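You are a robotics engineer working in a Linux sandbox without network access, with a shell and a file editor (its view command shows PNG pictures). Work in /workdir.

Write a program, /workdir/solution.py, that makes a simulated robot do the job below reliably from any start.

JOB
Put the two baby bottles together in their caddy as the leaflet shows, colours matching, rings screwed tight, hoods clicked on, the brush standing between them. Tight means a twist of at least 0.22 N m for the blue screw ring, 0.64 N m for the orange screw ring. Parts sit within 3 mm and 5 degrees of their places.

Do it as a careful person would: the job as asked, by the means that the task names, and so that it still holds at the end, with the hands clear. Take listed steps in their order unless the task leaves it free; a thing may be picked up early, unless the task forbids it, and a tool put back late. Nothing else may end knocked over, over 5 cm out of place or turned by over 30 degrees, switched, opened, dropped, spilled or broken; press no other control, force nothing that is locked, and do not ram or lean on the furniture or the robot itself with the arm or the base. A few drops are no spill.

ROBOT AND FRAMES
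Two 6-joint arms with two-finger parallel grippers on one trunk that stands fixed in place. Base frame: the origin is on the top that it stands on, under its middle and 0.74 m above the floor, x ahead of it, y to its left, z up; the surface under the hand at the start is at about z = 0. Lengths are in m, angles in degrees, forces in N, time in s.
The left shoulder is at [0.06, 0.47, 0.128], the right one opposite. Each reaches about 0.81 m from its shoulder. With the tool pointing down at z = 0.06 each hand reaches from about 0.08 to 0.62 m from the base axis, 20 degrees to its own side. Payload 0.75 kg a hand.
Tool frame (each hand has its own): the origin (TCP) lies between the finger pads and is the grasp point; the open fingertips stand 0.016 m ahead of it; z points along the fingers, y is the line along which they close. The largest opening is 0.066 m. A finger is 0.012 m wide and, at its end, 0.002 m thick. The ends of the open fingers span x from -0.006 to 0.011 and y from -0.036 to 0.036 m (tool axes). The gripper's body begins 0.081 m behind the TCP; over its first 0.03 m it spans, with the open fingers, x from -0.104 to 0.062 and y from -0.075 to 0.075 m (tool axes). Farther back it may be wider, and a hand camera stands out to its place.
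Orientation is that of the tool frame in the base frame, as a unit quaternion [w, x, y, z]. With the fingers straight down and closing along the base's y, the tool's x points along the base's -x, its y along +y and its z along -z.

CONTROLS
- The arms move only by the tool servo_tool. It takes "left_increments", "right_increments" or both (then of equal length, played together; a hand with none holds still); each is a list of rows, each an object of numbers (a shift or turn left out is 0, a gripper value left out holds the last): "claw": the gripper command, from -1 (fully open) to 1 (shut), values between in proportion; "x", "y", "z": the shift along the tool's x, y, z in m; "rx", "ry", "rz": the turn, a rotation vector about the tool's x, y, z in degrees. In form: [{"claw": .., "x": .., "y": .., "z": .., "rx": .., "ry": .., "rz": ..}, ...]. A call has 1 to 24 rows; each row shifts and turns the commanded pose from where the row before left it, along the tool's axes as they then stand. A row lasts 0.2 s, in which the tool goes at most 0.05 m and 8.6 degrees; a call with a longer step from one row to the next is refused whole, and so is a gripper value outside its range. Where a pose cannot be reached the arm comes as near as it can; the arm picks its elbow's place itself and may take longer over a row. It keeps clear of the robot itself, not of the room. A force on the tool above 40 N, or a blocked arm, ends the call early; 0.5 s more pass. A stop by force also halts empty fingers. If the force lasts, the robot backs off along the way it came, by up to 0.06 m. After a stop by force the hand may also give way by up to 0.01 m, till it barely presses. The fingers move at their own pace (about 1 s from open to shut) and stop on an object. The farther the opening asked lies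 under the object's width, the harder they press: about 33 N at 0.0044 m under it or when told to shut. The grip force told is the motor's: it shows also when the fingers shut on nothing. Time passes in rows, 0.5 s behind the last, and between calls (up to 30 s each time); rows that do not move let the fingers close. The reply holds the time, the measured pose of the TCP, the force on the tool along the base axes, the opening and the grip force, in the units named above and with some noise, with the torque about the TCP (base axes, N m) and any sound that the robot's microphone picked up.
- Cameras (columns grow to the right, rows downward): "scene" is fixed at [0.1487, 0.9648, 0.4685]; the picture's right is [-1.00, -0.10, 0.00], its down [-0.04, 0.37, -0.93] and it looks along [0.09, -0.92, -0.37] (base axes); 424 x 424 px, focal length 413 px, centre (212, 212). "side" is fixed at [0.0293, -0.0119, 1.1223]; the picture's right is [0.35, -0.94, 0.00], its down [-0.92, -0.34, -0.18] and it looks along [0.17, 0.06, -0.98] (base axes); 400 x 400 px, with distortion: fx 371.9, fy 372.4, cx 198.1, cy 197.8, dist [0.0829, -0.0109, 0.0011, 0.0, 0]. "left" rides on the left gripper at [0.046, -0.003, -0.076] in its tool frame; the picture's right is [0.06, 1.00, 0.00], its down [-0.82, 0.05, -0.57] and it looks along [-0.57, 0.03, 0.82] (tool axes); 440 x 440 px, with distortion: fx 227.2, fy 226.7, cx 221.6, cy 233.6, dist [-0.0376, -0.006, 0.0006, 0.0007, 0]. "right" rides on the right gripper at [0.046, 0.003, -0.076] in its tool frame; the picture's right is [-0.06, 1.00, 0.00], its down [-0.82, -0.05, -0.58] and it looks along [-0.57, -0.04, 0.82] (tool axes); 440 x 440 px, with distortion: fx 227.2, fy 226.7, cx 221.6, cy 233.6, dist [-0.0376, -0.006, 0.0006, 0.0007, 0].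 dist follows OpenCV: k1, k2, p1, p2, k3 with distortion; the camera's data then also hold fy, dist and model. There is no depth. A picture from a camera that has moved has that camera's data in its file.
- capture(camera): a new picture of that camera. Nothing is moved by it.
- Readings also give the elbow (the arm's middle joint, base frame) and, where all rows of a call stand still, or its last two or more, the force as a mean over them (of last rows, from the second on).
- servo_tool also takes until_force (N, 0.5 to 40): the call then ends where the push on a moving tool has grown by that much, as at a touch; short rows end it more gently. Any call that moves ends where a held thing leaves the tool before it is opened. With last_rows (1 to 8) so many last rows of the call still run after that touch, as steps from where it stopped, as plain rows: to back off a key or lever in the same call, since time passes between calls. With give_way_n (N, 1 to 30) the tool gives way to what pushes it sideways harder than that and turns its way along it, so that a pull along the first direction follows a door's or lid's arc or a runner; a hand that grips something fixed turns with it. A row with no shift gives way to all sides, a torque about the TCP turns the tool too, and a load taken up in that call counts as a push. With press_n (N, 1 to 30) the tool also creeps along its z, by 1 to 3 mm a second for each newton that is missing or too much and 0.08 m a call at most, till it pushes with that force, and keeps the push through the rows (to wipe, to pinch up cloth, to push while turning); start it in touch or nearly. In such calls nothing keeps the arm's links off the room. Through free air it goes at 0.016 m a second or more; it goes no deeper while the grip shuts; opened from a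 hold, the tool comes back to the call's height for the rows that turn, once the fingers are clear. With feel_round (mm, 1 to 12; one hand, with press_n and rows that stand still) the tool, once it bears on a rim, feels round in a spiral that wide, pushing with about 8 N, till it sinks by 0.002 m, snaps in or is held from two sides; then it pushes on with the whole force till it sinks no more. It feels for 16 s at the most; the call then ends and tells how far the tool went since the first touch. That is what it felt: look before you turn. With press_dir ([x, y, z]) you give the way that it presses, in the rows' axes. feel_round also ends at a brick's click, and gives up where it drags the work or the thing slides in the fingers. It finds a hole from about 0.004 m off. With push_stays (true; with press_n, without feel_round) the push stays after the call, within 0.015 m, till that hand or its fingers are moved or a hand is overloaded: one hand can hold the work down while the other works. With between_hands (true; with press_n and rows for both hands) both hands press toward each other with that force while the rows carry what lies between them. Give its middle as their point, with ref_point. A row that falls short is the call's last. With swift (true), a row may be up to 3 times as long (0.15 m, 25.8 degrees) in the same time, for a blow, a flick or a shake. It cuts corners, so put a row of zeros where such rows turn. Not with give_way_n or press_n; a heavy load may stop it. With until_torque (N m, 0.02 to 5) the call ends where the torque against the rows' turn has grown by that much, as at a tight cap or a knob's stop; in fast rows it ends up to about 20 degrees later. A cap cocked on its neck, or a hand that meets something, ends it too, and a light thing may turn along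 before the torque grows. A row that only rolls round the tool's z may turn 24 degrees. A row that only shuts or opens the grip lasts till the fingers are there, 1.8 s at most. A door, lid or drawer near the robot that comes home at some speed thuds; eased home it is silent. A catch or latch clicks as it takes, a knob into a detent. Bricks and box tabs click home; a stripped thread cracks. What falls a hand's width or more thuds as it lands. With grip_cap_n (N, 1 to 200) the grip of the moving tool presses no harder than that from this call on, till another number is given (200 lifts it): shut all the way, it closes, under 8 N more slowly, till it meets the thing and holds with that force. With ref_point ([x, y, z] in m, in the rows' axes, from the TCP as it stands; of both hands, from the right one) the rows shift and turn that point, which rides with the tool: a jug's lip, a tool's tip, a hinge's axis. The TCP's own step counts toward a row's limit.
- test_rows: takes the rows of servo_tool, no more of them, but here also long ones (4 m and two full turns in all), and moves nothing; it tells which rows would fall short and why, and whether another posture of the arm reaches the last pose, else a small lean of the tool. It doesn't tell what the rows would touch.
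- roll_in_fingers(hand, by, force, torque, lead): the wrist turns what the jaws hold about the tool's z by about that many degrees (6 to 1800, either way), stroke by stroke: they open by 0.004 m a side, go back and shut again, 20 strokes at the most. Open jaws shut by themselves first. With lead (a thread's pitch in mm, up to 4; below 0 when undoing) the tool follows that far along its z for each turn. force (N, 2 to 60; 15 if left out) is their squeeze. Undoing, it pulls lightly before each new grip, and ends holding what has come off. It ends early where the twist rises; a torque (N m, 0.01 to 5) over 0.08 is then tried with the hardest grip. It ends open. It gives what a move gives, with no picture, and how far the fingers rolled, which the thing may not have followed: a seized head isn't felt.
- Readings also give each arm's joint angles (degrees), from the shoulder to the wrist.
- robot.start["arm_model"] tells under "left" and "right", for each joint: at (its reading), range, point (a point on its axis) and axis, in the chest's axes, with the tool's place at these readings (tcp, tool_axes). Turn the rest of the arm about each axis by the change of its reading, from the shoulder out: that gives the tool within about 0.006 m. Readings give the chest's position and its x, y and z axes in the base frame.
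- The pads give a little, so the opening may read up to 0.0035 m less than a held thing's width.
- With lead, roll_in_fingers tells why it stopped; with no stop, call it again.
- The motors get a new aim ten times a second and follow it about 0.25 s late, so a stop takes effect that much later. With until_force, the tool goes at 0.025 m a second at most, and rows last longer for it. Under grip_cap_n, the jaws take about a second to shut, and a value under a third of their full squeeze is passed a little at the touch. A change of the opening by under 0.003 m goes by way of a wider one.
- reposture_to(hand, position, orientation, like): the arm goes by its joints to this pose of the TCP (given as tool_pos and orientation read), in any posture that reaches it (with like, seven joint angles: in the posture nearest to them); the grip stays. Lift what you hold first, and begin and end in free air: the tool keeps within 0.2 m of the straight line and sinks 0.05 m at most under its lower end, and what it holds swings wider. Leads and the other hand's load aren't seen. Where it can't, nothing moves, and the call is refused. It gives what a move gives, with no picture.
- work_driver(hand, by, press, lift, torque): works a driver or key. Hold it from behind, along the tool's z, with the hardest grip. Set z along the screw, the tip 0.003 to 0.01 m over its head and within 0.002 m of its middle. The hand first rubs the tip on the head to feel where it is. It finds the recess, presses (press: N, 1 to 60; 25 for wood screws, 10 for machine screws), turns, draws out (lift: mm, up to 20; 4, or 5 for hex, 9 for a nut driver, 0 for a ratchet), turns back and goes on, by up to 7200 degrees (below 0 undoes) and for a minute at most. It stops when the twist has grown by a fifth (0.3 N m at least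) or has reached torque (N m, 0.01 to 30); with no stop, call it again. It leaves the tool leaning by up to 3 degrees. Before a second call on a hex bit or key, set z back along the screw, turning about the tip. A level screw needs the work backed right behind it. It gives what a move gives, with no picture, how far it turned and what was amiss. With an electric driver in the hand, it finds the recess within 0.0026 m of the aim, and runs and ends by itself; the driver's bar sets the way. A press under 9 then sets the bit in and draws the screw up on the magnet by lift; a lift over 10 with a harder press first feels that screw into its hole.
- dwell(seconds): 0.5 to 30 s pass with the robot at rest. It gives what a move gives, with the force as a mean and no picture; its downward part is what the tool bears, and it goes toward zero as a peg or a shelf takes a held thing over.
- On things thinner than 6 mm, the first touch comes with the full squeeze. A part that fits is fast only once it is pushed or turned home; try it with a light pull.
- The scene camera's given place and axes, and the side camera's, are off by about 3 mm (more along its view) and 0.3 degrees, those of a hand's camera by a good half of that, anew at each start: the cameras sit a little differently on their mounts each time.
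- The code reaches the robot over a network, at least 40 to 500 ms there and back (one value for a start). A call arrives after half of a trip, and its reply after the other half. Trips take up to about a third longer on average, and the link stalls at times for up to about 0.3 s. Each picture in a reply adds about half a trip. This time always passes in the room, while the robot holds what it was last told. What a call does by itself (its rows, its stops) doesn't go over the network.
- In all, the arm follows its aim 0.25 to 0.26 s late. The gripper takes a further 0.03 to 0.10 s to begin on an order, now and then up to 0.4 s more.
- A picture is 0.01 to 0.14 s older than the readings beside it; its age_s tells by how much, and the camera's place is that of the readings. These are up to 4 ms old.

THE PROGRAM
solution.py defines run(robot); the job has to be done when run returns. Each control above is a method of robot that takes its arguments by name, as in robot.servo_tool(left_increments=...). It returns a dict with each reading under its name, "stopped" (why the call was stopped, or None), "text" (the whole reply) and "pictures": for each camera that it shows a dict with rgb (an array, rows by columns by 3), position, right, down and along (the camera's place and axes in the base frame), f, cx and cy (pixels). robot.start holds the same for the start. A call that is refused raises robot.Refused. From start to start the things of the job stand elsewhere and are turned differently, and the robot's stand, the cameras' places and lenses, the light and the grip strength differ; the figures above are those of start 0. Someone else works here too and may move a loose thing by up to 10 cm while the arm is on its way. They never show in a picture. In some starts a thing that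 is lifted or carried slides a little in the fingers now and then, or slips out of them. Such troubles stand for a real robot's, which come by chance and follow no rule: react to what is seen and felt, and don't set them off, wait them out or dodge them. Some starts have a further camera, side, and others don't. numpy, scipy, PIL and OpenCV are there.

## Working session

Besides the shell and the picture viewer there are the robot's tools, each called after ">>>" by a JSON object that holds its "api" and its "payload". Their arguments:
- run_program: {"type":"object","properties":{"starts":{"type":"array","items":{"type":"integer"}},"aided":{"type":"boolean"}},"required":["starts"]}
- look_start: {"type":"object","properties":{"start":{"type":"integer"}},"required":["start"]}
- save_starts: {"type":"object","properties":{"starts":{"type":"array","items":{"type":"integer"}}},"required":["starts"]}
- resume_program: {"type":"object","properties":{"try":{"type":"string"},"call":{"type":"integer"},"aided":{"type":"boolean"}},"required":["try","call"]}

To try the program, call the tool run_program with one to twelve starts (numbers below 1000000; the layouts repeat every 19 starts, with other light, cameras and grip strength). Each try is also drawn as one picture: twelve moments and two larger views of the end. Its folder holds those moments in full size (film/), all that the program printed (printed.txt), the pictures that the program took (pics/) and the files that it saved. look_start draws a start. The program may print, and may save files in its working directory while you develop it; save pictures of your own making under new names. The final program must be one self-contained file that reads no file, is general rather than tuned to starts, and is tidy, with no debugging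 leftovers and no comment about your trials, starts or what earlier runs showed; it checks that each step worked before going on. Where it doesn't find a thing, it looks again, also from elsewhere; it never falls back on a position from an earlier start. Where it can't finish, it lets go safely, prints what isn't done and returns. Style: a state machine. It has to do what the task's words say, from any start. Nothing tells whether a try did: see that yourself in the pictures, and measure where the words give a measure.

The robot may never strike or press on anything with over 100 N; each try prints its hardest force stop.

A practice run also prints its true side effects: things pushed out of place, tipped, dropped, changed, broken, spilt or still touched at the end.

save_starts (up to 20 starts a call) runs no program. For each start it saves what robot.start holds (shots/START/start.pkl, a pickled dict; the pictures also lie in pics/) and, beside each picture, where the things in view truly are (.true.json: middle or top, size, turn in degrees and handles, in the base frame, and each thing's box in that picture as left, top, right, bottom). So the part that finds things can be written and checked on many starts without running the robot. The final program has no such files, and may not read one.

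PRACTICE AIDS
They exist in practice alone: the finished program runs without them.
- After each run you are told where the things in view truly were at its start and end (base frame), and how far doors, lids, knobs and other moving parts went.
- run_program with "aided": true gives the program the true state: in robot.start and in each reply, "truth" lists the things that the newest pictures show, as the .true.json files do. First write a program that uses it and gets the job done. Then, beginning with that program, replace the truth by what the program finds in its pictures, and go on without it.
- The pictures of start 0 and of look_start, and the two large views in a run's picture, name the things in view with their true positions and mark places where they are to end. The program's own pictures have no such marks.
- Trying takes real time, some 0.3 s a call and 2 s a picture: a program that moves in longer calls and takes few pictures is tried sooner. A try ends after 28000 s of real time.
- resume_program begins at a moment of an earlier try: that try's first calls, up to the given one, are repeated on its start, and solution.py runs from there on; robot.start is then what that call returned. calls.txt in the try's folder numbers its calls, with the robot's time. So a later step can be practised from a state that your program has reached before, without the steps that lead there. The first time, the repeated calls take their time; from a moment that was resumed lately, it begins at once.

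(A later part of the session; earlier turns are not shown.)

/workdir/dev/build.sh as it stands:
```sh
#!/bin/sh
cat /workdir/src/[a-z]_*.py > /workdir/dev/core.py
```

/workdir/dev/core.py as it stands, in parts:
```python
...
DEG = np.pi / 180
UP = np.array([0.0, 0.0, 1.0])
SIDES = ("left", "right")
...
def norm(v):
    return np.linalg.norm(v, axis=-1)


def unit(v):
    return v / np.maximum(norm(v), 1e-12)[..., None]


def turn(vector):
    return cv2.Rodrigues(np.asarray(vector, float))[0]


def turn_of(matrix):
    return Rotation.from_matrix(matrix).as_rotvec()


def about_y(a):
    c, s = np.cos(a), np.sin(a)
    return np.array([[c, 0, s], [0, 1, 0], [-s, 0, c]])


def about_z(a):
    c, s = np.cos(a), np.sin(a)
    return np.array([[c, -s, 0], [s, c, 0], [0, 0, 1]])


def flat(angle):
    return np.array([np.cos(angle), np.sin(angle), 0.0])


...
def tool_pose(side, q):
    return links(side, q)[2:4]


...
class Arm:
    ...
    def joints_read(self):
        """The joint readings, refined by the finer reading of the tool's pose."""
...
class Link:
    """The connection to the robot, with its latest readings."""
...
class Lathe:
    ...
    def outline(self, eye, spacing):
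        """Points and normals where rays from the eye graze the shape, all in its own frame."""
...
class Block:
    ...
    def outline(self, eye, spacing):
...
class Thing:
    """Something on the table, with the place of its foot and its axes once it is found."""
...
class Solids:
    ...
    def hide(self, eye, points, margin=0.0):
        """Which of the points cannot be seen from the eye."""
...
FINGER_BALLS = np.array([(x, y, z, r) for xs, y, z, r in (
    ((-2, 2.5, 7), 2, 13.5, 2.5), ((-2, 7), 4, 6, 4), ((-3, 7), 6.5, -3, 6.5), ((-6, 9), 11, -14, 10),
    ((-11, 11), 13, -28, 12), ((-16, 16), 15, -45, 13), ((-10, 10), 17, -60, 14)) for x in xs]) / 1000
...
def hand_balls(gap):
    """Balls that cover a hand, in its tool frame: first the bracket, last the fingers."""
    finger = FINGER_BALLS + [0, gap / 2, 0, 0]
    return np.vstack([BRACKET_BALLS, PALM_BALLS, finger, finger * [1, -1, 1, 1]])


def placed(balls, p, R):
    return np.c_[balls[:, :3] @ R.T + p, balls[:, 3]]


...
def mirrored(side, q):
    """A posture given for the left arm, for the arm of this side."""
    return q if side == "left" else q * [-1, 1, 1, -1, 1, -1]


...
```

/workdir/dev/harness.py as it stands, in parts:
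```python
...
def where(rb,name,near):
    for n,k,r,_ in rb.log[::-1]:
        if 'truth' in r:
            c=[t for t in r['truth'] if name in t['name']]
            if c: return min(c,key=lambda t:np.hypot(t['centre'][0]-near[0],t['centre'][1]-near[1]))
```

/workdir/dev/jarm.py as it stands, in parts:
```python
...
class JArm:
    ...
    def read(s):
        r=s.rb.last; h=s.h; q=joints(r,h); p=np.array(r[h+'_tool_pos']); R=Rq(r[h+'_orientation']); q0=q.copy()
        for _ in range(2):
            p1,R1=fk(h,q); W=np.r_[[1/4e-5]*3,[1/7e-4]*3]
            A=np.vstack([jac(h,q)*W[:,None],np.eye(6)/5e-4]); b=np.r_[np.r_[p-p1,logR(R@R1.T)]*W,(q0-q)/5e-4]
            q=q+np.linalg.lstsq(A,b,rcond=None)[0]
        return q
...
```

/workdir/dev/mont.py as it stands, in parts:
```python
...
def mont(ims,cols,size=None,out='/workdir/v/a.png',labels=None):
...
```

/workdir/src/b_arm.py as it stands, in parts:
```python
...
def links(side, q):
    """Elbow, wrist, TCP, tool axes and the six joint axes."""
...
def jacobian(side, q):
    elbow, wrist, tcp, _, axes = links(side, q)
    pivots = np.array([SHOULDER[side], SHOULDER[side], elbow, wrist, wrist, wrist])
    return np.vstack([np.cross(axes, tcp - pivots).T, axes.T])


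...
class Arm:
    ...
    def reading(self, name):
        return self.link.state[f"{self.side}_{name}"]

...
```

```bash
cd /workdir/dev; export OMP_NUM_THREADS=1 OPENBLAS_NUM_THREADS=1; cat > data.py <<'E'
from core import *
import pickle,glob,os,time
np.set_printoptions(suppress=True,linewidth=220,precision=2)
RUNS=sorted(os.path.basename(p) for p in glob.glob('/workdir/runs/02[45]_*'))
class Fake:
    def __init__(s,start): s.start=start
def captures(run):
    log=pickle.load(open(f'/workdir/runs/{run}/log.pkl','rb')); k=Link(Fake(log[0][2])); out=[]; T={}
    for i,(n,a,r,_) in enumerate(log):
        if 'left_tool_pos' in r: k.state=r
        if n=='capture' and a['camera'] in SIDES:
            out.append(dict(i=i,side=a['camera'],pic=r['pictures'][a['camera']],q={s:k.arms[s].joints_read() for s in SIDES},gap={s:k.arms[s].gap for s in SIDES},truth=r.get('truth',[])))
    return out,log[0][2]
def truths(caps):
    T={}
    for c in caps:
        for t in c['truth']: T[(t['name'],tuple(t['centre']))]=t
    return list(T.values())
E
python3 - <<'E'
from data import *
for run in RUNS[:5]:
    C,s=captures(run)
    for side in SIDES:
        M=[]
        for c in C:
            if c['side']==side:
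                p,R=tool_pose(side,c['q'][side]); P=c['pic']; Rc=np.array([P['right'],P['down'],P['along']]).T
                M.append(np.r_[R.T@(P['position']-p)*1000,turn_of(R.T@Rc)/DEG])
        print(run,side,np.mean(M,0),np.std(M,0),P['f'],P['cx'],P['cy'],P['dist'][:2])
print({k:v for k,v in P.items() if k!='rgb'}); 
for t in truths(C)[:3]: print(t)
E
```

```text
024_start6 left [ 46.75  -2.93 -76.23 -28.08 -26.51  83.65] [0.34 0.59 0.23 0.04 0.04 0.03] 227.2 221.6 233.6 [-0.04 -0.01]
024_start6 right [ 46.33   3.12 -75.9  -26.83 -28.56  90.3 ] [0.63 0.37 0.37 0.05 0.05 0.02] 227.2 221.6 233.6 [-0.04 -0.01]
024_start7 left [ 46.36  -2.59 -76.   -28.07 -26.46  83.63] [0.23 0.5  0.16 0.05 0.03 0.05] 227.2 221.6 233.6 [-0.04 -0.01]
024_start7 right [ 46.45   2.64 -75.85 -26.87 -28.58  90.29] [0.33 0.38 0.15 0.03 0.03 0.04] 227.2 221.6 233.6 [-0.04 -0.01]
025_start38 left [ 46.58  -2.45 -75.99 -28.17 -26.44  83.64] [0.46 0.34 0.2  0.08 0.1  0.04] 227.2 221.6 233.6 [-0.04 -0.01]
025_start38 right [ 46.55   2.79 -75.47 -26.83 -28.59  90.2 ] [0.36 0.53 0.21 0.1  0.08 0.06] 227.2 221.6 233.6 [-0.04 -0.01]
025_start39 left [ 46.4   -3.17 -76.07 -28.09 -26.44  83.58] [0.54 0.41 0.24 0.06 0.04 0.05] 227.2 221.6 233.6 [-0.04 -0.01]
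025_start39 right [ 46.75   2.91 -76.17 -26.9  -28.56  90.21] [0.34 0.64 0.18 0.05 0.03 0.04] 227.2 221.6 233.6 [-0.04 -0.01]
025_start40 left [ 46.65  -2.42 -76.12 -28.12 -26.52  83.59] [0.52 0.42 0.17 0.06 0.08 0.05] 227.2 221.6 233.6 [-0.04 -0.01]
025_start40 right [ 46.23   2.55 -75.72 -26.86 -28.5   90.26] [0.45 0.57 0.21 0.08 0.12 0.05] 227.2 221.6 233.6 [-0.04 -0.01]
{'position': array([ 0.07, -0.29,  0.4 ]), 'right': array([0.4 , 0.85, 0.35]), 'down': array([ 0.72, -0.53,  0.44]), 'along': array([ 0.56,  0.08, -0.82]), 'f': 227.2, 'cx': 221.6, 'cy': 233.6, 'fy': 226.7, 'dist': array([-0.04, -0.01,  0.  ,  0.  ,  0.  ]), 'model': 'radial', 'age_s': 0.041}
{'name': 'bottle caddy', 'centre': [0.28, -0.109, 0.015], 'size': [0.22, 0.084, 0.03], 'yaw': -90.0, 'tilt': 0, 'foot_top_z': [0.0, 0.03]}
{'name': 'blue feeding bottle', 'centre': [0.376, 0.016, 0.059], 'size': [0.055, 0.055, 0.118], 'yaw': -101.0, 'tilt': 0, 'foot_top_z': [0.0, 0.118]}
{'name': 'green vent tube', 'centre': [0.462, -0.018, 0.038], 'size': [0.042, 0.042, 0.075], 'yaw': 160.0, 'tilt': 0, 'foot_top_z': [0.0, 0.075]}
```

```bash
cd /workdir/dev; export OMP_NUM_THREADS=1 OPENBLAS_NUM_THREADS=1; python3 - <<'E'
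from data import *
log=pickle.load(open(f'/workdir/runs/025_start40/log.pkl','rb')); k=Link(Fake(log[0][2]))
for i,(n,a,r,_) in enumerate(log):
    if 'left_tool_pos' in r: k.state=r
    if n=='capture' or i==0:
      for side in ([a['camera']] if i else SIDES):
        arm=k.arms[side]; p,R=arm.pose; P=r['pictures'][side]; Rc=np.array([P['right'],P['down'],P['along']]).T
        p2=np.array(arm.reading('tool_pos')); R2=Rotation.from_quat(np.roll(arm.reading("orientation"), -1)).as_matrix()
        print(side,(p-p2)*1000,turn_of(R2.T@R)/DEG,R2.T@(P['position']-p2)*1000,turn_of(R2.T@Rc)/DEG)
print(P['position'].tolist(),P['right'].tolist())
E
```

```text
left [ 0.01  0.01 -0.01] [0.03 0.05 0.  ] [ 45.46  -2.61 -76.03] [-27.93 -26.46  83.58]
right [-0.02 -0.03 -0.03] [-0.12 -0.05 -0.08] [ 46.09   3.34 -75.85] [-26.83 -28.51  90.18]
left [-0.03  0.01  0.01] [0.03 0.01 0.06] [ 46.28  -2.09 -76.28] [-28.02 -26.56  83.52]
left [ 0.01  0.02 -0.04] [-0.    0.04  0.12] [ 47.03  -2.02 -76.32] [-28.11 -26.58  83.69]
left [-0.03  0.01 -0.  ] [-0.05  0.07 -0.01] [ 46.6   -2.21 -76.43] [-28.13 -26.47  83.63]
left [-0.    0.01 -0.02] [-0.06  0.05  0.03] [ 47.32  -2.55 -76.09] [-28.2  -26.42  83.66]
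left [-0.    0.02 -0.01] [-0.02  0.01  0.  ] [ 47.07  -2.23 -76.02] [-28.11 -26.61  83.66]
left [-0.02  0.01 -0.  ] [-0.04  0.06 -0.02] [ 46.83  -2.18 -75.93] [-28.17 -26.48  83.57]
left [ 0.01  0.02 -0.02] [0.06 0.03 0.05] [ 46.13  -3.16 -76.17] [-27.96 -26.41  83.66]
left [ 0.03  0.02 -0.03] [0.04 0.1  0.04] [ 45.53  -2.81 -76.  ] [-27.94 -26.37  83.64]
right [-0.01  0.01 -0.02] [ 0.08  0.01 -0.06] [ 46.12   2.87 -75.38] [-26.7  -28.56  90.2 ]
right [-0.03  0.01 -0.01] [0.07 0.01 0.03] [ 46.54   2.25 -75.88] [-26.86 -28.53  90.33]
right [ 0.02 -0.02  0.  ] [-0.    0.   -0.07] [ 45.59   1.93 -76.05] [-26.93 -28.34  90.25]
right [-0.01 -0.02 -0.02] [0.03 0.04 0.02] [ 46.67   2.04 -75.69] [-26.91 -28.49  90.3 ]
right [ 0.05 -0.02 -0.05] [-0.05 -0.08 -0.05] [ 45.98   2.24 -75.44] [-26.96 -28.4   90.18]
right [ 0.02 -0.01 -0.  ] [-0.03 -0.06 -0.09] [ 45.91   2.17 -75.76] [-26.96 -28.37  90.19]
right [ 0.01 -0.03 -0.01] [-0.02  0.09 -0.08] [ 46.77   3.35 -75.93] [-26.81 -28.62  90.13]
right [-0.01 -0.   -0.02] [-0.07  0.04 -0.04] [ 46.27   3.28 -75.53] [-26.75 -28.57  90.21]
[0.0728, -0.2899, 0.4009] [0.4024, 0.8454, 0.3513]
```

```bash
cd /workdir/dev; export OMP_NUM_THREADS=1 OPENBLAS_NUM_THREADS=1; python3 - <<'E'
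from data import *
for run in ['004_start0','021_start0','022_start0']:
  log=pickle.load(open(f'/workdir/runs/{run}/log.pkl','rb')); k=Link(Fake(log[0][2])); o=[]
  for i,(n,a,r,_) in enumerate(log):
    if 'left_tool_pos' in r: k.state=r
    if n=='capture' and a['camera'] in SIDES:
        side=a['camera']
        arm=k.arms[side]; p,R=arm.pose; P=r['pictures'][side]
        o.append((side[0],(R.T@(P['position']-p)*1000).round(1).tolist()))
  print(run,o[:14])
# drift between consecutive replies of the idle arm
log=pickle.load(open(f'/workdir/runs/025_start40/log.pkl','rb'))
print([ (r['right_tool_pos']) for n,a,r,_ in log[:14] if 'right_tool_pos' in r])
print([ (r['left_tool_pos']) for n,a,r,_ in log[20:32] if 'right_tool_pos' in r])
E
```

```text
004_start0 [('l', [46.3, -3.7, -76.0]), ('l', [45.4, -3.0, -75.7]), ('l', [45.9, -3.2, -76.2]), ('l', [46.1, -3.5, -75.7]), ('l', [45.6, -2.7, -75.9]), ('l', [46.3, -3.6, -76.1]), ('l', [45.7, -3.2, -76.0]), ('l', [45.9, -3.6, -76.4]), ('l', [46.3, -3.6, -76.3]), ('l', [46.4, -3.7, -75.9]), ('l', [46.3, -3.5, -76.2]), ('l', [45.8, -2.8, -76.1]), ('l', [45.9, -2.8, -75.8]), ('l', [45.8, -3.4, -76.1])]
021_start0 [('l', [46.3, -3.2, -75.3]), ('l', [46.5, -3.2, -75.8]), ('r', [46.5, 2.1, -75.7]), ('l', [46.4, -3.3, -75.4]), ('l', [46.2, -3.1, -75.2]), ('l', [46.3, -3.1, -75.2]), ('l', [46.5, -3.2, -75.4]), ('l', [46.7, -3.3, -75.3]), ('l', [46.6, -3.4, -75.4]), ('l', [46.6, -3.2, -75.6]), ('l', [46.5, -3.1, -75.5]), ('l', [46.6, -3.3, -75.5])]
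022_start0 [('l', [46.0, -3.1, -75.3]), ('r', [45.8, 2.1, -75.9]), ('r', [46.5, 1.8, -75.7]), ('l', [46.0, -3.4, -75.5]), ('l', [46.2, -3.2, -75.4]), ('l', [46.1, -3.3, -75.5]), ('l', [46.0, -3.3, -75.7]), ('l', [46.3, -3.2, -75.6]), ('l', [46.4, -3.3, -75.7]), ('l', [46.3, -3.2, -75.6]), ('l', [46.4, -3.2, -75.6]), ('l', [46.5, -3.2, -75.6]), ('r', [46.7, 1.9, -76.2]), ('l', [45.7, -3.1, -76.0])]
[[0.3394, -0.091, 0.2159], [0.3399, -0.0905, 0.2158], [0.3399, -0.0908, 0.2158], [0.3004, -0.4686, 0.3359], [0.3002, -0.4687, 0.3354], [0.3001, -0.4689, 0.3351], [0.2999, -0.469, 0.3349], [0.2997, -0.4691, 0.3347], [0.2995, -0.469, 0.3346]]
[[0.3068, 0.4693, 0.3298], [0.3071, 0.4695, 0.3303], [0.3073, 0.4697, 0.3307], [0.3073, 0.4698, 0.3309], [0.3074, 0.4699, 0.3312], [0.3076, 0.47, 0.3314], [0.3077, 0.4703, 0.3315]]
```

```bash
cd /workdir; cat > src/e_view.py <<'E'
# -------------------------------------------------------------------------------------- vision

TABLE_SPOTS = np.array([[x, y, 0.0] for x in np.arange(0, 0.46, 0.015) for y in np.arange(-0.45, 0.46, 0.015)])


def sample(image, pixels):
    """The image's values at an array of (column, row) positions."""
    listed = pixels.reshape(-1, 2).astype(np.float32)
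    rows = np.resize(listed, (len(listed) // 1024 + 1, 1024, 2))
    values = cv2.remap(image, rows, None, cv2.INTER_LINEAR, borderMode=cv2.BORDER_CONSTANT)
    return values.reshape(-1, *image.shape[2:])[:len(listed)].reshape(pixels.shape[:-1] + image.shape[2:])


class View:
    """A picture of a hand camera, with the place that it was taken from."""

    def __init__(self, picture, side, joints, gap, errors):
        self.side, self.joints = side, joints
        self.rgb = picture["rgb"].astype(np.float32)
        self.focal = np.array([picture["f"], picture.get("fy", picture["f"])])
        self.centre = np.array([picture["cx"], picture["cy"]])
        self.dist = np.array(picture.get("dist", np.zeros(5)), float)
        p, R = tool_pose(side, joints)
        axes = Rotation.from_matrix(np.array([picture["right"], picture["down"], picture["along"]]).T).as_matrix()
        self.mount = R.T @ (picture["position"] - p), R.T @ axes
        self.place(errors)
        self.open = self.beside_fingers(gap)

    def place(self, errors):
        """Applies the arm's errors: six joint offsets, then the camera's turn and shift on its mount."""
        self.tool = p, R = tool_pose(self.side, self.joints + errors[:6])
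        self.eye, self.axes = p + R @ (self.mount[0] + errors[9:12]), R @ turn(errors[6:9]) @ self.mount[1]

    def project(self, points):
        local = (points - self.eye) @ self.axes
        depth = np.maximum(local[..., 2], 1e-4)
        x, y = local[..., 0] / depth, local[..., 1] / depth
        k1, k2, p1, p2, k3 = self.dist
        r2 = np.minimum(x * x + y * y, 3.0)
        radial = 1 + r2 * (k1 + r2 * (k2 + r2 * k3))
        return np.stack([x * radial + 2 * p1 * x * y + p2 * (r2 + 2 * x * x),
                         y * radial + 2 * p2 * x * y + p1 * (r2 + 2 * y * y)], -1) * self.focal + self.centre

    def rays(self, pixels):
        normalised = (pixels - self.centre) / self.focal
        straight = cv2.undistortPoints(normalised.reshape(-1, 1, 2), np.eye(3), self.dist).reshape(-1, 2)
        return unit(np.c_[straight, np.ones(len(straight))] @ self.axes.T)

    def beside_fingers(self, gap):
        """A mask of the picture that is one where no finger stands in the way."""
        mask = np.zeros(self.rgb.shape[:2], np.uint8)
        mask[3:-3, 3:-3] = 1
        for finger in np.split(placed(hand_balls(gap)[-2 * len(FINGER_BALLS):], *self.tool), 2):
            for a in range(0, len(finger) - 3, 2):
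                balls = finger[a:a + 5]
                rims = self.project(balls[:, None, :3] + balls[:, None, 3:] * STAR).reshape(-1, 2)
                cv2.fillConvexPoly(mask, cv2.convexHull(np.clip(rims, -2000, 2000).astype(np.int32)), 0)
        return mask.astype(np.float32)

    def edge_lines(self, points, normals):
        """Where outline points lie in the picture, and the picture's directions across the outline."""
        pixels = self.project(points)
        along = unit(self.project(points + 1e-4 * unit(np.cross(points - self.eye, normals))) - pixels)
        across = np.c_[-along[:, 1], along[:, 0]]
        outward = np.sum((self.project(points + 1e-4 * normals) - pixels) * across, 1)
        return pixels, across * np.sign(outward)[:, None]


STAR = unit(np.array([v for v in itertools.product((-1, 0, 1), repeat=3) if any(v)], float))
E
sh dev/build.sh; cd dev; export OMP_NUM_THREADS=1 OPENBLAS_NUM_THREADS=1; python3 - <<'E'
from data import *
from mont import mont
ims=[]
for run,idx in(('024_start6',[5,13]),('025_start41',[5]),('022_start0',[1,4,6]),('021_start0',[3,6])):
    C,s=captures(run)
    for i in idx:
        c=C[i]; v=View(c['pic'],c['side'],c['q'][c['side']],c['gap'][c['side']],np.zeros(12))
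        im=(255*(v.rgb/255)**.6).astype(np.uint8); im[cv2.Canny((v.open*255).astype(np.uint8),50,100)>0]=[255,0,0]; ims.append(im[::-1,::-1])
mont(ims,4,400)
E
```

```text
(no output)
```

View /workdir/v/a.png

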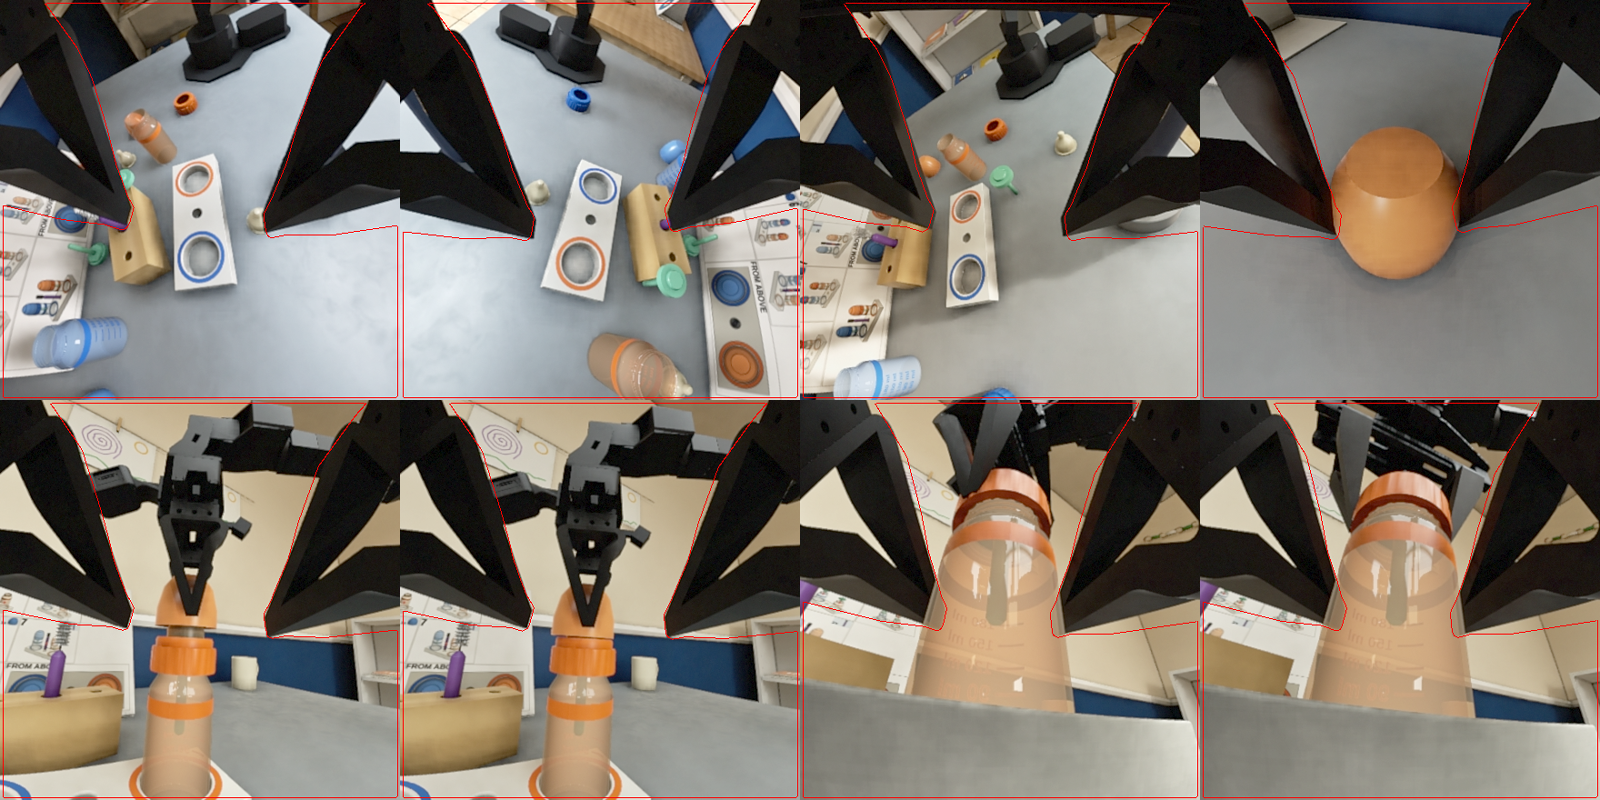

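```bash
cd /workdir; cat > src/f_calib.py <<'E'


WELL_OFFSET = {"blue": -0.068, "orange": 0.068}
CADDY_TOP = 0.03
ERROR_SPREAD = np.r_[np.array([0.6, 0.4, 0.4, 2.5, 1.0, 2.5, 0.25, 0.25, 0.25]) * DEG, [0.0015] * 3]
READING_SPREAD = np.full(6, 0.05 * DEG)


def caddy_lines():
    """The edges on the caddy's top, as points with normals that lead out of its white face."""
    points, normals = [], []
    circles = [(x, radius, out, 48) for x in WELL_OFFSET.values() for radius, out in ((0.0366, -1), (0.0315, 1))]
    for x, radius, out, count in circles + [(0.0, 0.0086, -1, 14)]:
        around = np.array([flat(2 * np.pi * i / count) for i in range(count)])
        points.append([x, 0, CADDY_TOP] + radius * around)
        normals.append(out * around)
    for sign in (1, -1):
        points += [np.linspace([-0.105, sign * 0.042, CADDY_TOP], [0.105, sign * 0.042, CADDY_TOP], 36),
                   np.linspace([sign * 0.11, -0.038, CADDY_TOP], [sign * 0.11, 0.038, CADDY_TOP], 16)]
        normals += [np.tile([0.0, sign, 0], (36, 1)), np.tile([sign, 0.0, 0], (16, 1))]
    return np.vstack(points), np.vstack(normals)


CADDY_POINTS, CADDY_NORMALS = caddy_lines()


def annulus(inner, outer, cell):
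    reach = int(outer / cell) + 1
    radius = np.hypot(*np.mgrid[-reach:reach + 1, -reach:reach + 1]) * cell
    kernel = ((radius >= inner) & (radius <= outer)).astype(np.float32)
    return kernel / kernel.sum()


def well_rings(view, cell=0.003):
    """Where the blue and the orange ring of the caddy seem to lie, seen from above, or None."""
    grid = np.moveaxis(np.mgrid[-0.02:0.55:cell, -0.42:0.42:cell, CADDY_TOP:1:1][..., 0], 0, -1)
    pixels = view.project(grid)
    rgb = sample(view.rgb, pixels)
    known = sample(view.open, pixels) * (unit(view.eye - grid)[..., 2] > 0.5)
    if known.sum() < 2000:
        return None
    tint = (rgb[..., 0] - rgb[..., 2]) / (rgb[..., 0] + rgb[..., 2] + 30)
    tint -= np.median(tint[known > 0.5])
    peaks = []
    for sign in (-1, 1):
        strength = (np.clip(sign * tint - 0.05, 0, 0.25) * known).astype(np.float32)
        ring, inside, outside = (cv2.filter2D(strength, -1, annulus(a, b, cell)) for a, b in ((0.03, 0.038), (0, 0.024), (0.043, 0.048)))
        score = ring - 2 * inside - outside
        best = (score == cv2.dilate(score, np.ones((11, 11)))) & (score > 0.03)
        peaks.append(list(zip(score[best], grid[best])))
    pairs = [(min(a, b), one, other) for a, one in peaks[0] for b, other in peaks[1] if abs(norm(one - other) - 0.136) < 0.014]
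    return np.array(max(pairs, key=lambda pair: pair[0])[1:]) if pairs else None


def steepest(profiles, steps, reach):
    """Where each profile falls most steeply, near its middle by preference, and by how much."""
    falls, steps = profiles[:, :-4] - profiles[:, 4:], steps[2:-2]
    best = np.argmax(falls * np.exp(-0.5 * (steps / (1.3 * reach)) ** 2), 1)
    inner = np.clip(best, 1, len(steps) - 2)
    a, b, c = (falls[np.arange(len(falls)), inner + i] for i in (-1, 0, 1))
    shift = np.clip(0.5 * (a - c) / np.minimum(a - 2 * b + c, -1e-9), -1, 1)
    return steps[inner] + shift * (steps[1] - steps[0]), np.where(best == inner, b, 0)


def caddy_edges(view, caddy, reach, drift=0, solids=None):
    """The caddy's edges near where they are expected: which ones, their pixels and directions."""
    points = CADDY_POINTS @ caddy.axes.T + caddy.foot
    tangents = np.cross(UP, CADDY_NORMALS) @ caddy.axes.T
    pixels, across = view.edge_lines(points, tangents, CADDY_NORMALS @ caddy.axes.T)
    seen = np.ones(len(points), bool) if solids is None else ~solids.hide(view.eye, points + 0.001 * UP, 0.002)
    if drift:
        shifted = pixels + np.mgrid[-drift:drift + 1, -drift:drift + 1].reshape(2, -1, 1).transpose(1, 2, 0)
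        falls = np.clip(sample(view.white, shifted - across) - sample(view.white, shifted + across), -0.3, 0.3)
        pixels = shifted[np.argmax((falls * sample(view.open, shifted) * seen).sum(1))]
    steps = np.arange(-reach - 1, reach + 1.01, 0.5)
    offsets, falls = steepest(sample(view.white, pixels[:, None] + steps[:, None] * across[:, None]), steps, reach)
    pixels = pixels + offsets[:, None] * across
    found = seen & (falls > 0.15) & (sample(view.open, pixels) > 0.99)
    return found, pixels[found], across[found]


def caddy_at(place):
    return Thing("caddy", foot=np.array([place[0], place[1], 0.0]), axes=about_z(place[2]))


def slopes_of(function, x, steps):
    """A function's values and their derivatives."""
    values = function(x)
    return values, np.array([(function(x + step) - values) / step.sum() for step in np.diag(steps)]).T


class Calibration:
    """Fits the errors of both arms and the caddy's place to all pictures that show the caddy."""

    def __init__(self, views):
        self.views = views
        self.spread = np.r_[ERROR_SPREAD, ERROR_SPREAD, 1.0, 1.0, 10.0, 0.3, np.tile(READING_SPREAD, len(views))]
        self.x = np.zeros(len(self.spread))
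        self.caddy, self.errors, self.support = None, None, {}

    def columns(self, i):
        first = 12 * SIDES.index(self.views[i].side)
        return np.r_[first:first + 12, 24:28, 28 + 6 * i:34 + 6 * i]

    def unknowns(self, i):
        """The errors at one view, the caddy's place and the bias of its edges."""
        x = self.x[self.columns(i)]
        return np.r_[x[:6] + x[16:], x[6:16]]

    def adjust(self, sightings, noise):
        """One robust least-squares step on sightings: points of the caddy, pixels, directions."""
        H, g = np.diag(self.spread ** -2), self.x / self.spread ** 2
        for i, (points, pixels, across) in sightings.items():
            def misses(x, view=self.views[i]):
                view.place(x[:12])
                caddy = caddy_at(x[12:15])
                return np.sum((view.project(points @ caddy.axes.T + caddy.foot) - pixels) * across, 1) + x[15]
            r, J = slopes_of(misses, self.unknowns(i), np.full(16, 1e-5))
            J, weight = np.c_[J, J[:, :6]], 1 / (noise ** 2 + r ** 2 / 2)
            H[np.ix_(self.columns(i), self.columns(i))] += J.T * weight @ J
            g[self.columns(i)] += J.T * weight @ r
            self.support[i] = int((np.abs(r) < 2 * noise).sum())
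        self.x -= np.linalg.solve(H, g)
        self.caddy = caddy_at(self.x[24:27])
        self.errors = dict(zip(SIDES, np.split(self.x[:24], 2)))
        for i, view in enumerate(self.views):
            view.place(self.unknowns(i)[:12])

    def solve(self):
        """Returns whether both arms saw the caddy often enough."""
        for view in self.views:
            view.place(np.zeros(12))
        rings = {i: pair for i, pair in enumerate(map(well_rings, self.views)) if pair is not None}
        if not rings:
            return False
        usual = max(rings.values(), key=lambda a: sum(norm(a - b).max() < 0.06 for b in rings.values()))
        self.x[24:27] = *usual.mean(0)[:2], np.arctan2(*(usual[1] - usual[0])[1::-1])
        centres = np.repeat([[x, 0, CADDY_TOP] for x in WELL_OFFSET.values()], 2, 0)
        sightings = {i: (centres, np.repeat(self.views[i].project(pair), 2, 0), np.tile(np.eye(2), (2, 1)))
                     for i, pair in rings.items() if norm(pair - usual).max() < 0.08}
        for noise in (20, 8, 3, 1.5):
            self.adjust(sightings, noise)
        for reach, drift, noise in ((2, 9, 1.0), (2, 4, 0.7), (2, 2, 0.5), (1.5, 0, 0.3), (1.5, 0, 0.25)):
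            edges = {i: caddy_edges(view, self.caddy, reach, drift) for i, view in enumerate(self.views)}
            self.support = {}
            for _ in range(2):
                self.adjust({i: (CADDY_POINTS[found], *rest) for i, (found, *rest) in edges.items() if found.sum() > 90}, noise)
        return all(sum(count > 100 for i, count in self.support.items() if self.views[i].side == side) >= 4 for side in SIDES)
E
python3 - <<'E'
s=open('/workdir/src/e_view.py').read()
s=s.replace('''    def edge_lines(self, points, normals):
        """Where outline points lie in the picture, and the picture's directions across the outline."""
        pixels = self.project(points)
        along = unit(self.project(points + 1e-4 * unit(np.cross(points - self.eye, normals))) - pixels)
''','''    def edge_lines(self, points, tangents, normals):
        """Where points of an edge lie in the picture, and the picture's directions across it."""
        pixels = self.project(points)
        along = unit(self.project(points + 1e-4 * tangents) - pixels)
''')
s=s.replace('''        self.open = self.beside_fingers(gap)
''','''        self.open = self.beside_fingers(gap)
        darkest = self.rgb.min(2)
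        self.white = darkest / np.percentile(darkest[self.open > 0], 90)
''')
open('/workdir/src/e_view.py','w').write(s)
E
sh dev/build.sh; cd dev; export OMP_NUM_THREADS=1 OPENBLAS_NUM_THREADS=1; cat >> data.py <<'E'
def views_of(C,err=None):
    return [View(c['pic'],c['side'],c['q'][c['side']],c['gap'][c['side']],np.zeros(12) if err is None else err[c['side']]) for c in C]
E
cat > t13.py <<'E'
from data import *
for run in RUNS:
    C,s=captures(run); V=views_of(C); t=time.time(); cal=Calibration(V); ok=cal.solve(); T=[t for t in truths(C) if 'caddy' in t['name']][0]
    print(run,ok,'%.1fs'%(time.time()-t),'caddy err',(cal.caddy.foot[:2]-T['centre'][:2])*1000,'%.1f'%(cal.x[26]/DEG-T['yaw']),'bias %.2f'%cal.x[27],'nuis',np.sqrt((cal.x[28:].reshape(-1,6)**2).mean(0))/DEG,[cal.support.get(i,0) for i in range(16)])
    for sd in SIDES: e=cal.errors[sd]; print('     ',e[:6]/DEG,e[6:9]/DEG,e[9:]*1000)
E
python3 t13.py
```

```text
024_start6 True 1.8s caddy err [-2.31  0.66] 0.0 bias -0.01 nuis [0.03 0.03 0.04 0.04 0.05 0.03] [255, 262, 222, 271, 239, 282, 276, 286, 221, 239, 170, 250, 274, 275, 281, 277]
      [ 1.   -0.24 -0.04 -2.97  0.67  1.49] [0.1  0.11 0.02] [ 1.66 -0.51 -1.41]
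      [-0.74 -0.46  0.13  2.08  0.75  0.25] [-0.25 -0.11 -0.02] [-0.56  1.55 -2.45]
024_start7 True 1.6s caddy err [-3.03  0.64] -0.5 bias -0.02 nuis [0.03 0.04 0.03 0.06 0.04 0.04] [246, 240, 201, 168, 186, 269, 278, 267, 263, 264, 222, 232, 212, 276, 278, 280]
      [-1.34 -0.09  0.1   3.2   0.36 -0.1 ] [-0.12  0.13 -0.03] [-0.25  0.94 -0.76]
      [ 0.51  0.01 -0.11 -0.86  0.81  2.61] [-0.    0.07 -0.01] [-2.19  1.67 -1.68]
025_start38 True 1.9s caddy err [-2.    1.89] -0.3 bias 0.06 nuis [0.02 0.03 0.04 0.03 0.04 0.03] [211, 264, 222, 305, 183, 275, 243, 216, 234, 272, 205, 281, 173, 209, 239, 215]
      [ 0.08  0.28 -0.01 -0.21  0.69 -2.12] [ 0.01 -0.07 -0.04] [-0.55  1.06 -1.31]
      [-0.62 -0.36  0.26  2.28  0.36 -2.62] [ 0.01 -0.12 -0.01] [-2.08 -0.98 -2.93]
025_start39 True 1.8s caddy err [0.15 2.13] 0.7 bias 0.02 nuis [0.03 0.04 0.04 0.05 0.04 0.03] [202, 193, 162, 248, 138, 243, 265, 221, 256, 288, 224, 307, 215, 266, 263, 267]
      [ 0.55 -0.1   0.16 -0.77  0.44 -1.59] [-0.11  0.24 -0.04] [-1.38  1.    1.47]
      [-0.81 -0.25  0.11  3.5  -0.77  0.52] [-0.04 -0.15  0.04] [-1.19 -1.09 -1.25]
025_start40 True 1.9s caddy err [-5.55 -0.14] 0.1 bias 0.05 nuis [0.03 0.04 0.05 0.06 0.03 0.04] [208, 218, 204, 208, 165, 258, 253, 244, 283, 269, 250, 308, 208, 267, 274, 278]
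      [ 0.02 -0.22  0.58 -0.57  0.45  0.71] [-0.22  0.09  0.02] [-2.29 -0.47 -1.83]
      [ 1.19 -0.4   0.14 -2.67  1.15  0.3 ] [-0.17  0.25 -0.  ] [ 0.28  0.29 -0.91]
025_start41 True 1.8s caddy err [-1.94 -1.22] -0.4 bias 0.06 nuis [0.04 0.04 0.05 0.08 0.06 0.03] [28, 271, 252, 306, 212, 268, 269, 273, 179, 230, 212, 302, 172, 256, 233, 235]
      [-2.25 -0.19  0.    4.39 -1.64 -0.61] [0.02 0.06 0.02] [ 1.08 -0.65 -4.64]
      [-1.12  0.49 -0.27  2.18  1.78  2.29] [0.18 0.02 0.  ] [-2.    0.94  0.33]
025_start46 True 1.9s caddy err [3.16 3.2 ] 0.0 bias -0.05 nuis [0.02 0.02 0.02 0.04 0.03 0.03] [276, 282, 272, 299, 256, 292, 295, 301, 300, 301, 273, 305, 282, 295, 279, 304]
      [-0.02 -0.45  0.63  1.45 -0.13 -0.08] [-0.11  0.03 -0.03] [-1.94  1.5  -0.62]
      [ 0.32 -0.06  0.24  1.29 -2.22  5.75] [-0.08 -0.19  0.06] [-0.21 -0.27 -2.46]
025_start48 True 2.3s caddy err [-1.13 -2.15] -0.2 bias 0.00 nuis [0.02 0.03 0.03 0.02 0.03 0.02] [232, 234, 206, 295, 204, 272, 291, 268, 277, 279, 248, 261, 263, 288, 298, 294]
      [ 0.06 -0.07 -0.17 -1.2   0.15 -0.67] [-0.01  0.14 -0.01] [-2.73  0.44  1.93]
      [ 0.38 -0.02  0.44 -1.48  0.27 -4.52] [-0.06 -0.02 -0.06] [ 0.99  0.66 -2.06]
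025_start50 True 2.1s caddy err [-1.85  3.73] 0.6 bias 0.04 nuis [0.02 0.03 0.03 0.02 0.03 0.02] [265, 298, 273, 309, 276, 284, 273, 261, 208, 224, 182, 274, 148, 207, 251, 195]
      [ 0.09  0.04  0.2   1.2   1.59 -1.92] [ 0.03  0.05 -0.06] [-0.03  1.93 -0.24]
      [-0.06 -0.32  0.23  2.09 -0.91  1.11] [ 0.22  0.12 -0.01] [-1.75  0.68 -0.9 ]
025_start52 True 2.1s caddy err [0.72 0.83] 0.6 bias 0.00 nuis [0.03 0.03 0.03 0.05 0.04 0.03] [252, 255, 234, 310, 219, 291, 298, 279, 287, 294, 252, 269, 264, 288, 297, 308]
      [-0.42 -0.08  0.11  1.33 -0.11 -0.64] [-0.07  0.08  0.02] [-3.77 -1.04  0.02]
      [ 0.8  -0.33  0.27 -1.25 -0.93 -0.38] [-0.17 -0.14  0.03] [-0.83 -1.1   0.46]
025_start54 True 2.2s caddy err [9.21 0.11] 0.3 bias -0.04 nuis [0.04 0.04 0.05 0.07 0.06 0.05] [271, 271, 217, 299, 223, 263, 231, 238, 270, 295, 268, 301, 238, 272, 235, 279]
      [ 1.59 -0.32 -0.1  -3.88 -1.52 -3.4 ] [-0.04  0.04 -0.1 ] [-2.3   1.94  1.56]
      [-0.11 -0.24  0.23  1.   -3.67  0.81] [-0.24  0.04  0.04] [-0.37 -0.06  2.51]
025_start56 True 1.9s caddy err [-2.46  0.11] -1.3 bias 0.06 nuis [0.03 0.04 0.06 0.07 0.08 0.03] [253, 228, 218, 299, 216, 290, 272, 284, 152, 272, 161, 194, 235, 275, 276, 296]
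      [-1.26 -0.27  0.19  1.59 -1.35  1.63] [-0.04  0.3   0.02] [-1.85  0.12 -1.39]
      [-1.73 -0.62  0.34  3.09  2.46  0.11] [-0.35 -0.   -0.02] [ 1.7   0.68 -3.89]
```

```bash
cd /workdir/dev; export OMP_NUM_THREADS=1 OPENBLAS_NUM_THREADS=1; cat > t14.py <<'E'
from data import *
# per view: linearised information about the camera's 6-DoF pose relative to the true caddy
out={}
for run in RUNS:
    C,s=captures(run); V=views_of(C); cal=Calibration(V); cal.solve(); T=[t for t in truths(C) if 'caddy' in t['name']][0]; L=[]
    log=pickle.load(open(f'/workdir/runs/{run}/log.pkl','rb'))
    for i,v in enumerate(V):
        found,px,ac=caddy_edges(v,cal.caddy,1.5)
        if found.sum()<120: continue
        P=CADDY_POINTS[found]; e0,A0=v.eye.copy(),v.axes.copy(); cad=cal.caddy
        e0=cad.axes.T@(e0-cad.foot); A0=cad.axes.T@A0
        def f(x):
            v.eye=e0+x[:3]; v.axes=turn(x[3:])@A0
            return np.sum((v.project(P)-px)*ac,1)
        x=np.zeros(6)
        for _ in range(5):
            r,J=slopes_of(f,x,np.full(6,1e-5)); w=1/(.25**2+r**2/2); H=J.T*w@J; x=x-np.linalg.solve(H,J.T*w@r)
        prev=C[i-1]['q'][v.side] if i%8 else mirrored(v.side,np.radians([0,-25,95,0,100,0]))
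        L.append(dict(side=v.side,q=v.joints,mount=v.mount,eye=e0+x[:3],axes=turn(x[3:])@A0,H=H,k=i%8,dirn=np.sign(v.joints-prev),rms=1.48*np.median(np.abs(r))))
    out[run]=(T,L); print(run,T['foot_top_z'],s['chest position'],np.round(s['chest axes'],4).ravel()[[1,2,5]],np.array([l['rms'] for l in L]).mean())
pickle.dump(out,open('/tmp/poses.pkl','wb'))
E
python3 t14.py; cat > t15.py <<'E'
from data import *
D=pickle.load(open('/tmp/poses.pkl','rb'))
G={'j':ERROR_SPREAD[:6]*1.3,'m':ERROR_SPREAD[6:],'bt':[.005]*3,'br':[.4*DEG]*2,'len':[.003]*3,'grav':[.3*DEG]*4,'back':[.15*DEG]*6,'gain':[.004]*6,'skew':[.4*DEG]*4,'ecc':[.3*DEG]*12}
def fk(side,q,g):
    l=g.get('len',np.zeros(3)); k=g.get('skew',np.zeros(4)); X=lambda a:turn([a,0,0])
    B=turn(np.r_[g.get('br',np.zeros(2)),0]); w=B@about_z(q[0])@X(k[0])
    el=SHOULDER[side]+g.get('bt',0)+w@about_y(q[1]+UPPER_ARM_BEND)[:,2]*(UPPER_ARM+l[0]); fo=w@about_y(q[1])@X(k[1])@about_y(q[2]); wr=el+fo[:,2]*(FOREARM+l[1])
    h=fo@about_z(q[3])@X(k[2])@about_y(q[4])@X(k[3]); return wr+h[:,2]*(HAND+l[2]),h@about_z(q[5])
def grav(side,q):
    el,wr,p,R,ax=links(side,q); cm=[(SHOULDER[side]+el)/2,(el+wr)/2,wr+R[:,2]*.08]; m=[.8,.9,1.]; pv=[None,SHOULDER[side],el,wr,wr]
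    return np.array([sum(np.cross(cm[k]-pv[j],[0,0,-9.8*m[k]])@ax[j] for k in range(min(j-1,2),3)) for j in range(1,5)])/[5,3,.8,.8]
def fit(run,use,fixed=False,nz=.05):
    T,L=D[run]; sp=np.concatenate([G[u] for u in use]); n=len(sp); cut=np.cumsum([len(G[u]) for u in use])[:-1]
    spread=np.r_[sp,sp,[.0003,.0003,.3*DEG] if fixed else [.1,.1,.1]]
    W=[]
    for l in L:
        J=jacobian(l['side'],l['q']); p,R=tool_pose(l['side'],l['q']); J[:3]+=np.cross(J[3:].T,R@l['mount'][0]).T; Z=about_z(T['yaw']*DEG).T; J=np.vstack([Z@J[:3],Z@J[3:]])
        W.append(np.linalg.cholesky(np.linalg.inv(2*np.linalg.inv(l['H'])+J@J.T*(nz*DEG)**2)).T); l['g']=grav(l['side'],l['q'])
    def f(x):
        x=x*spread; r=[]; Z=about_z(T['yaw']*DEG+x[-1]); c=np.r_[T['centre'][:2]+x[-3:-1],0]
        for l,w in zip(L,W):
            g=dict(zip(use,np.split(x[:n] if l['side']=='left' else x[n:2*n],cut))); q=l['q']+g['j']+g.get('back',0)*l['dirn']+g.get('gain',0)*l['q']
            if 'grav' in g: q[1:5]+=g['grav']*l['g']
            if 'ecc' in g: q=q+g['ecc'][:6]*np.sin(l['q'])+g['ecc'][6:]*np.cos(l['q'])
            p,R=fk(l['side'],q,g); e=p+R@(l['mount'][0]+g['m'][3:]); A=R@turn(g['m'][:3])@l['mount'][1]
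            r.append(w@np.r_[Z.T@(e-c)-l['eye'],turn_of(Z.T@A@l['axes'].T)])
        return np.r_[np.concatenate(r),x/spread]
    x=np.zeros(len(spread))
    for _ in range(3): r,J=slopes_of(f,x,np.full(len(x),1e-4)); x=x-np.linalg.lstsq(J,r,rcond=None)[0]
    r=f(x); return r@r,r@r+np.linalg.slogdet(J.T@J)[1],(x*spread)[-3:],x*spread,r[:-len(x)].reshape(-1,6)
if __name__=='__main__':
  for use in(['j','m'],['j','m','bt'],['j','m','br'],['j','m','len'],['j','m','grav'],['j','m','back'],['j','m','gain'],['j','m','skew'],['j','m','ecc']):
    R=[fit(r,use) for r in D]; print(use[2:],np.array([r[0] for r in R]).round(),'evid %.0f'%sum(r[1] for r in R),'caddy',np.array([norm(r[2][:2]) for r in R])*1000)
E
python3 t15.py
```

```text
024_start6 [0.0, 0.03] [0.0001, 0.0, 0.1281] [0. 0. 0.] 0.17462886029490293
024_start7 [0.0, 0.03] [0.0, 0.0, 0.128] [0. 0. 0.] 0.20801973181761946
025_start38 [0.0, 0.03] [-0.0001, -0.0, 0.1281] [0. 0. 0.] 0.23323907641615715
025_start39 [0.0, 0.03] [-0.0, -0.0001, 0.128] [0. 0. 0.] 0.24865426437368282
025_start40 [0.0, 0.03] [-0.0002, 0.0002, 0.128] [0. 0. 0.] 0.24516227158515186
025_start41 [0.0, 0.03] [-0.0001, -0.0001, 0.1281] [0. 0. 0.] 0.2037675660248851
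025_start46 [0.0, 0.03] [0.0, -0.0001, 0.1281] [0. 0. 0.] 0.1688562481250765
025_start48 [0.0, 0.03] [-0.0002, -0.0, 0.1282] [0. 0. 0.] 0.19767597631685968
025_start50 [0.0, 0.03] [0.0002, 0.0002, 0.1278] [0. 0. 0.] 0.22740917134267993
025_start52 [0.0, 0.03] [-0.0002, 0.0, 0.128] [0. 0. 0.] 0.15877172688069513
025_start54 [0.0, 0.03] [0.0, -0.0001, 0.1281] [0. 0. 0.] 0.1985797796049419
025_start56 [0.0, 0.03] [0.0, -0.0, 0.128] [0. 0. 0.] 0.20773655880291125
[] [204. 221. 209. 213. 286. 603. 105. 148. 152. 194. 300. 339.] evid 4860 caddy [2.19 3.06 2.81 2.05 5.61 3.01 4.79 2.39 4.21 1.31 9.47 2.26]
['bt'] [154. 133. 195. 176. 244. 563.  93. 138. 148. 157. 136. 331.] evid 4525 caddy [2.79 2.92 3.39 2.03 6.12 2.55 4.51 2.33 4.11 1.1  7.94 2.3 ]
['br'] [165. 186. 157. 194. 187. 458.  67. 130. 147. 151. 241. 229.] evid 4361 caddy [2.18 3.01 2.79 1.85 5.61 2.75 4.92 2.2  4.22 1.17 9.48 2.52]
['len'] [135. 178. 159. 141. 262. 533.  87. 131. 133. 171. 189. 277.] evid 4508 caddy [3.03 2.55 3.4  2.6  5.79 3.26 4.48 2.53 3.54 1.77 8.37 2.8 ]
['grav'] [201. 187. 205. 202. 263. 522.  92. 143. 149. 175. 269. 311.] evid 4814 caddy [2.37 2.76 2.97 2.34 5.71 2.24 4.82 2.32 4.39 1.31 9.26 2.69]
['back'] [182. 187. 184. 182. 257. 517.  96. 141. 142. 174. 260. 287.] evid 4930 caddy [2.39 2.73 3.2  2.33 5.66 2.59 4.78 2.35 4.47 1.4  9.23 2.43]
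['gain'] [186. 169. 191. 188. 245. 514.  92. 129. 143. 159. 250. 276.] evid 4813 caddy [2.52 2.46 3.14 2.54 5.54 1.99 4.79 2.57 4.34 1.35 8.71 2.55]
['skew'] [179. 192. 189. 188. 251. 570.  93. 143. 151. 176. 271. 327.] evid 4906 caddy [2.29 3.39 2.97 1.83 6.22 2.54 4.53 2.34 4.24 1.04 9.09 2.73]
['ecc'] [174. 159. 187. 183. 231. 497.  88. 121. 137. 149. 241. 263.] evid 4872 caddy [2.61 2.33 3.15 2.52 5.43 1.93 4.85 2.62 4.42 1.38 8.78 2.52]
```

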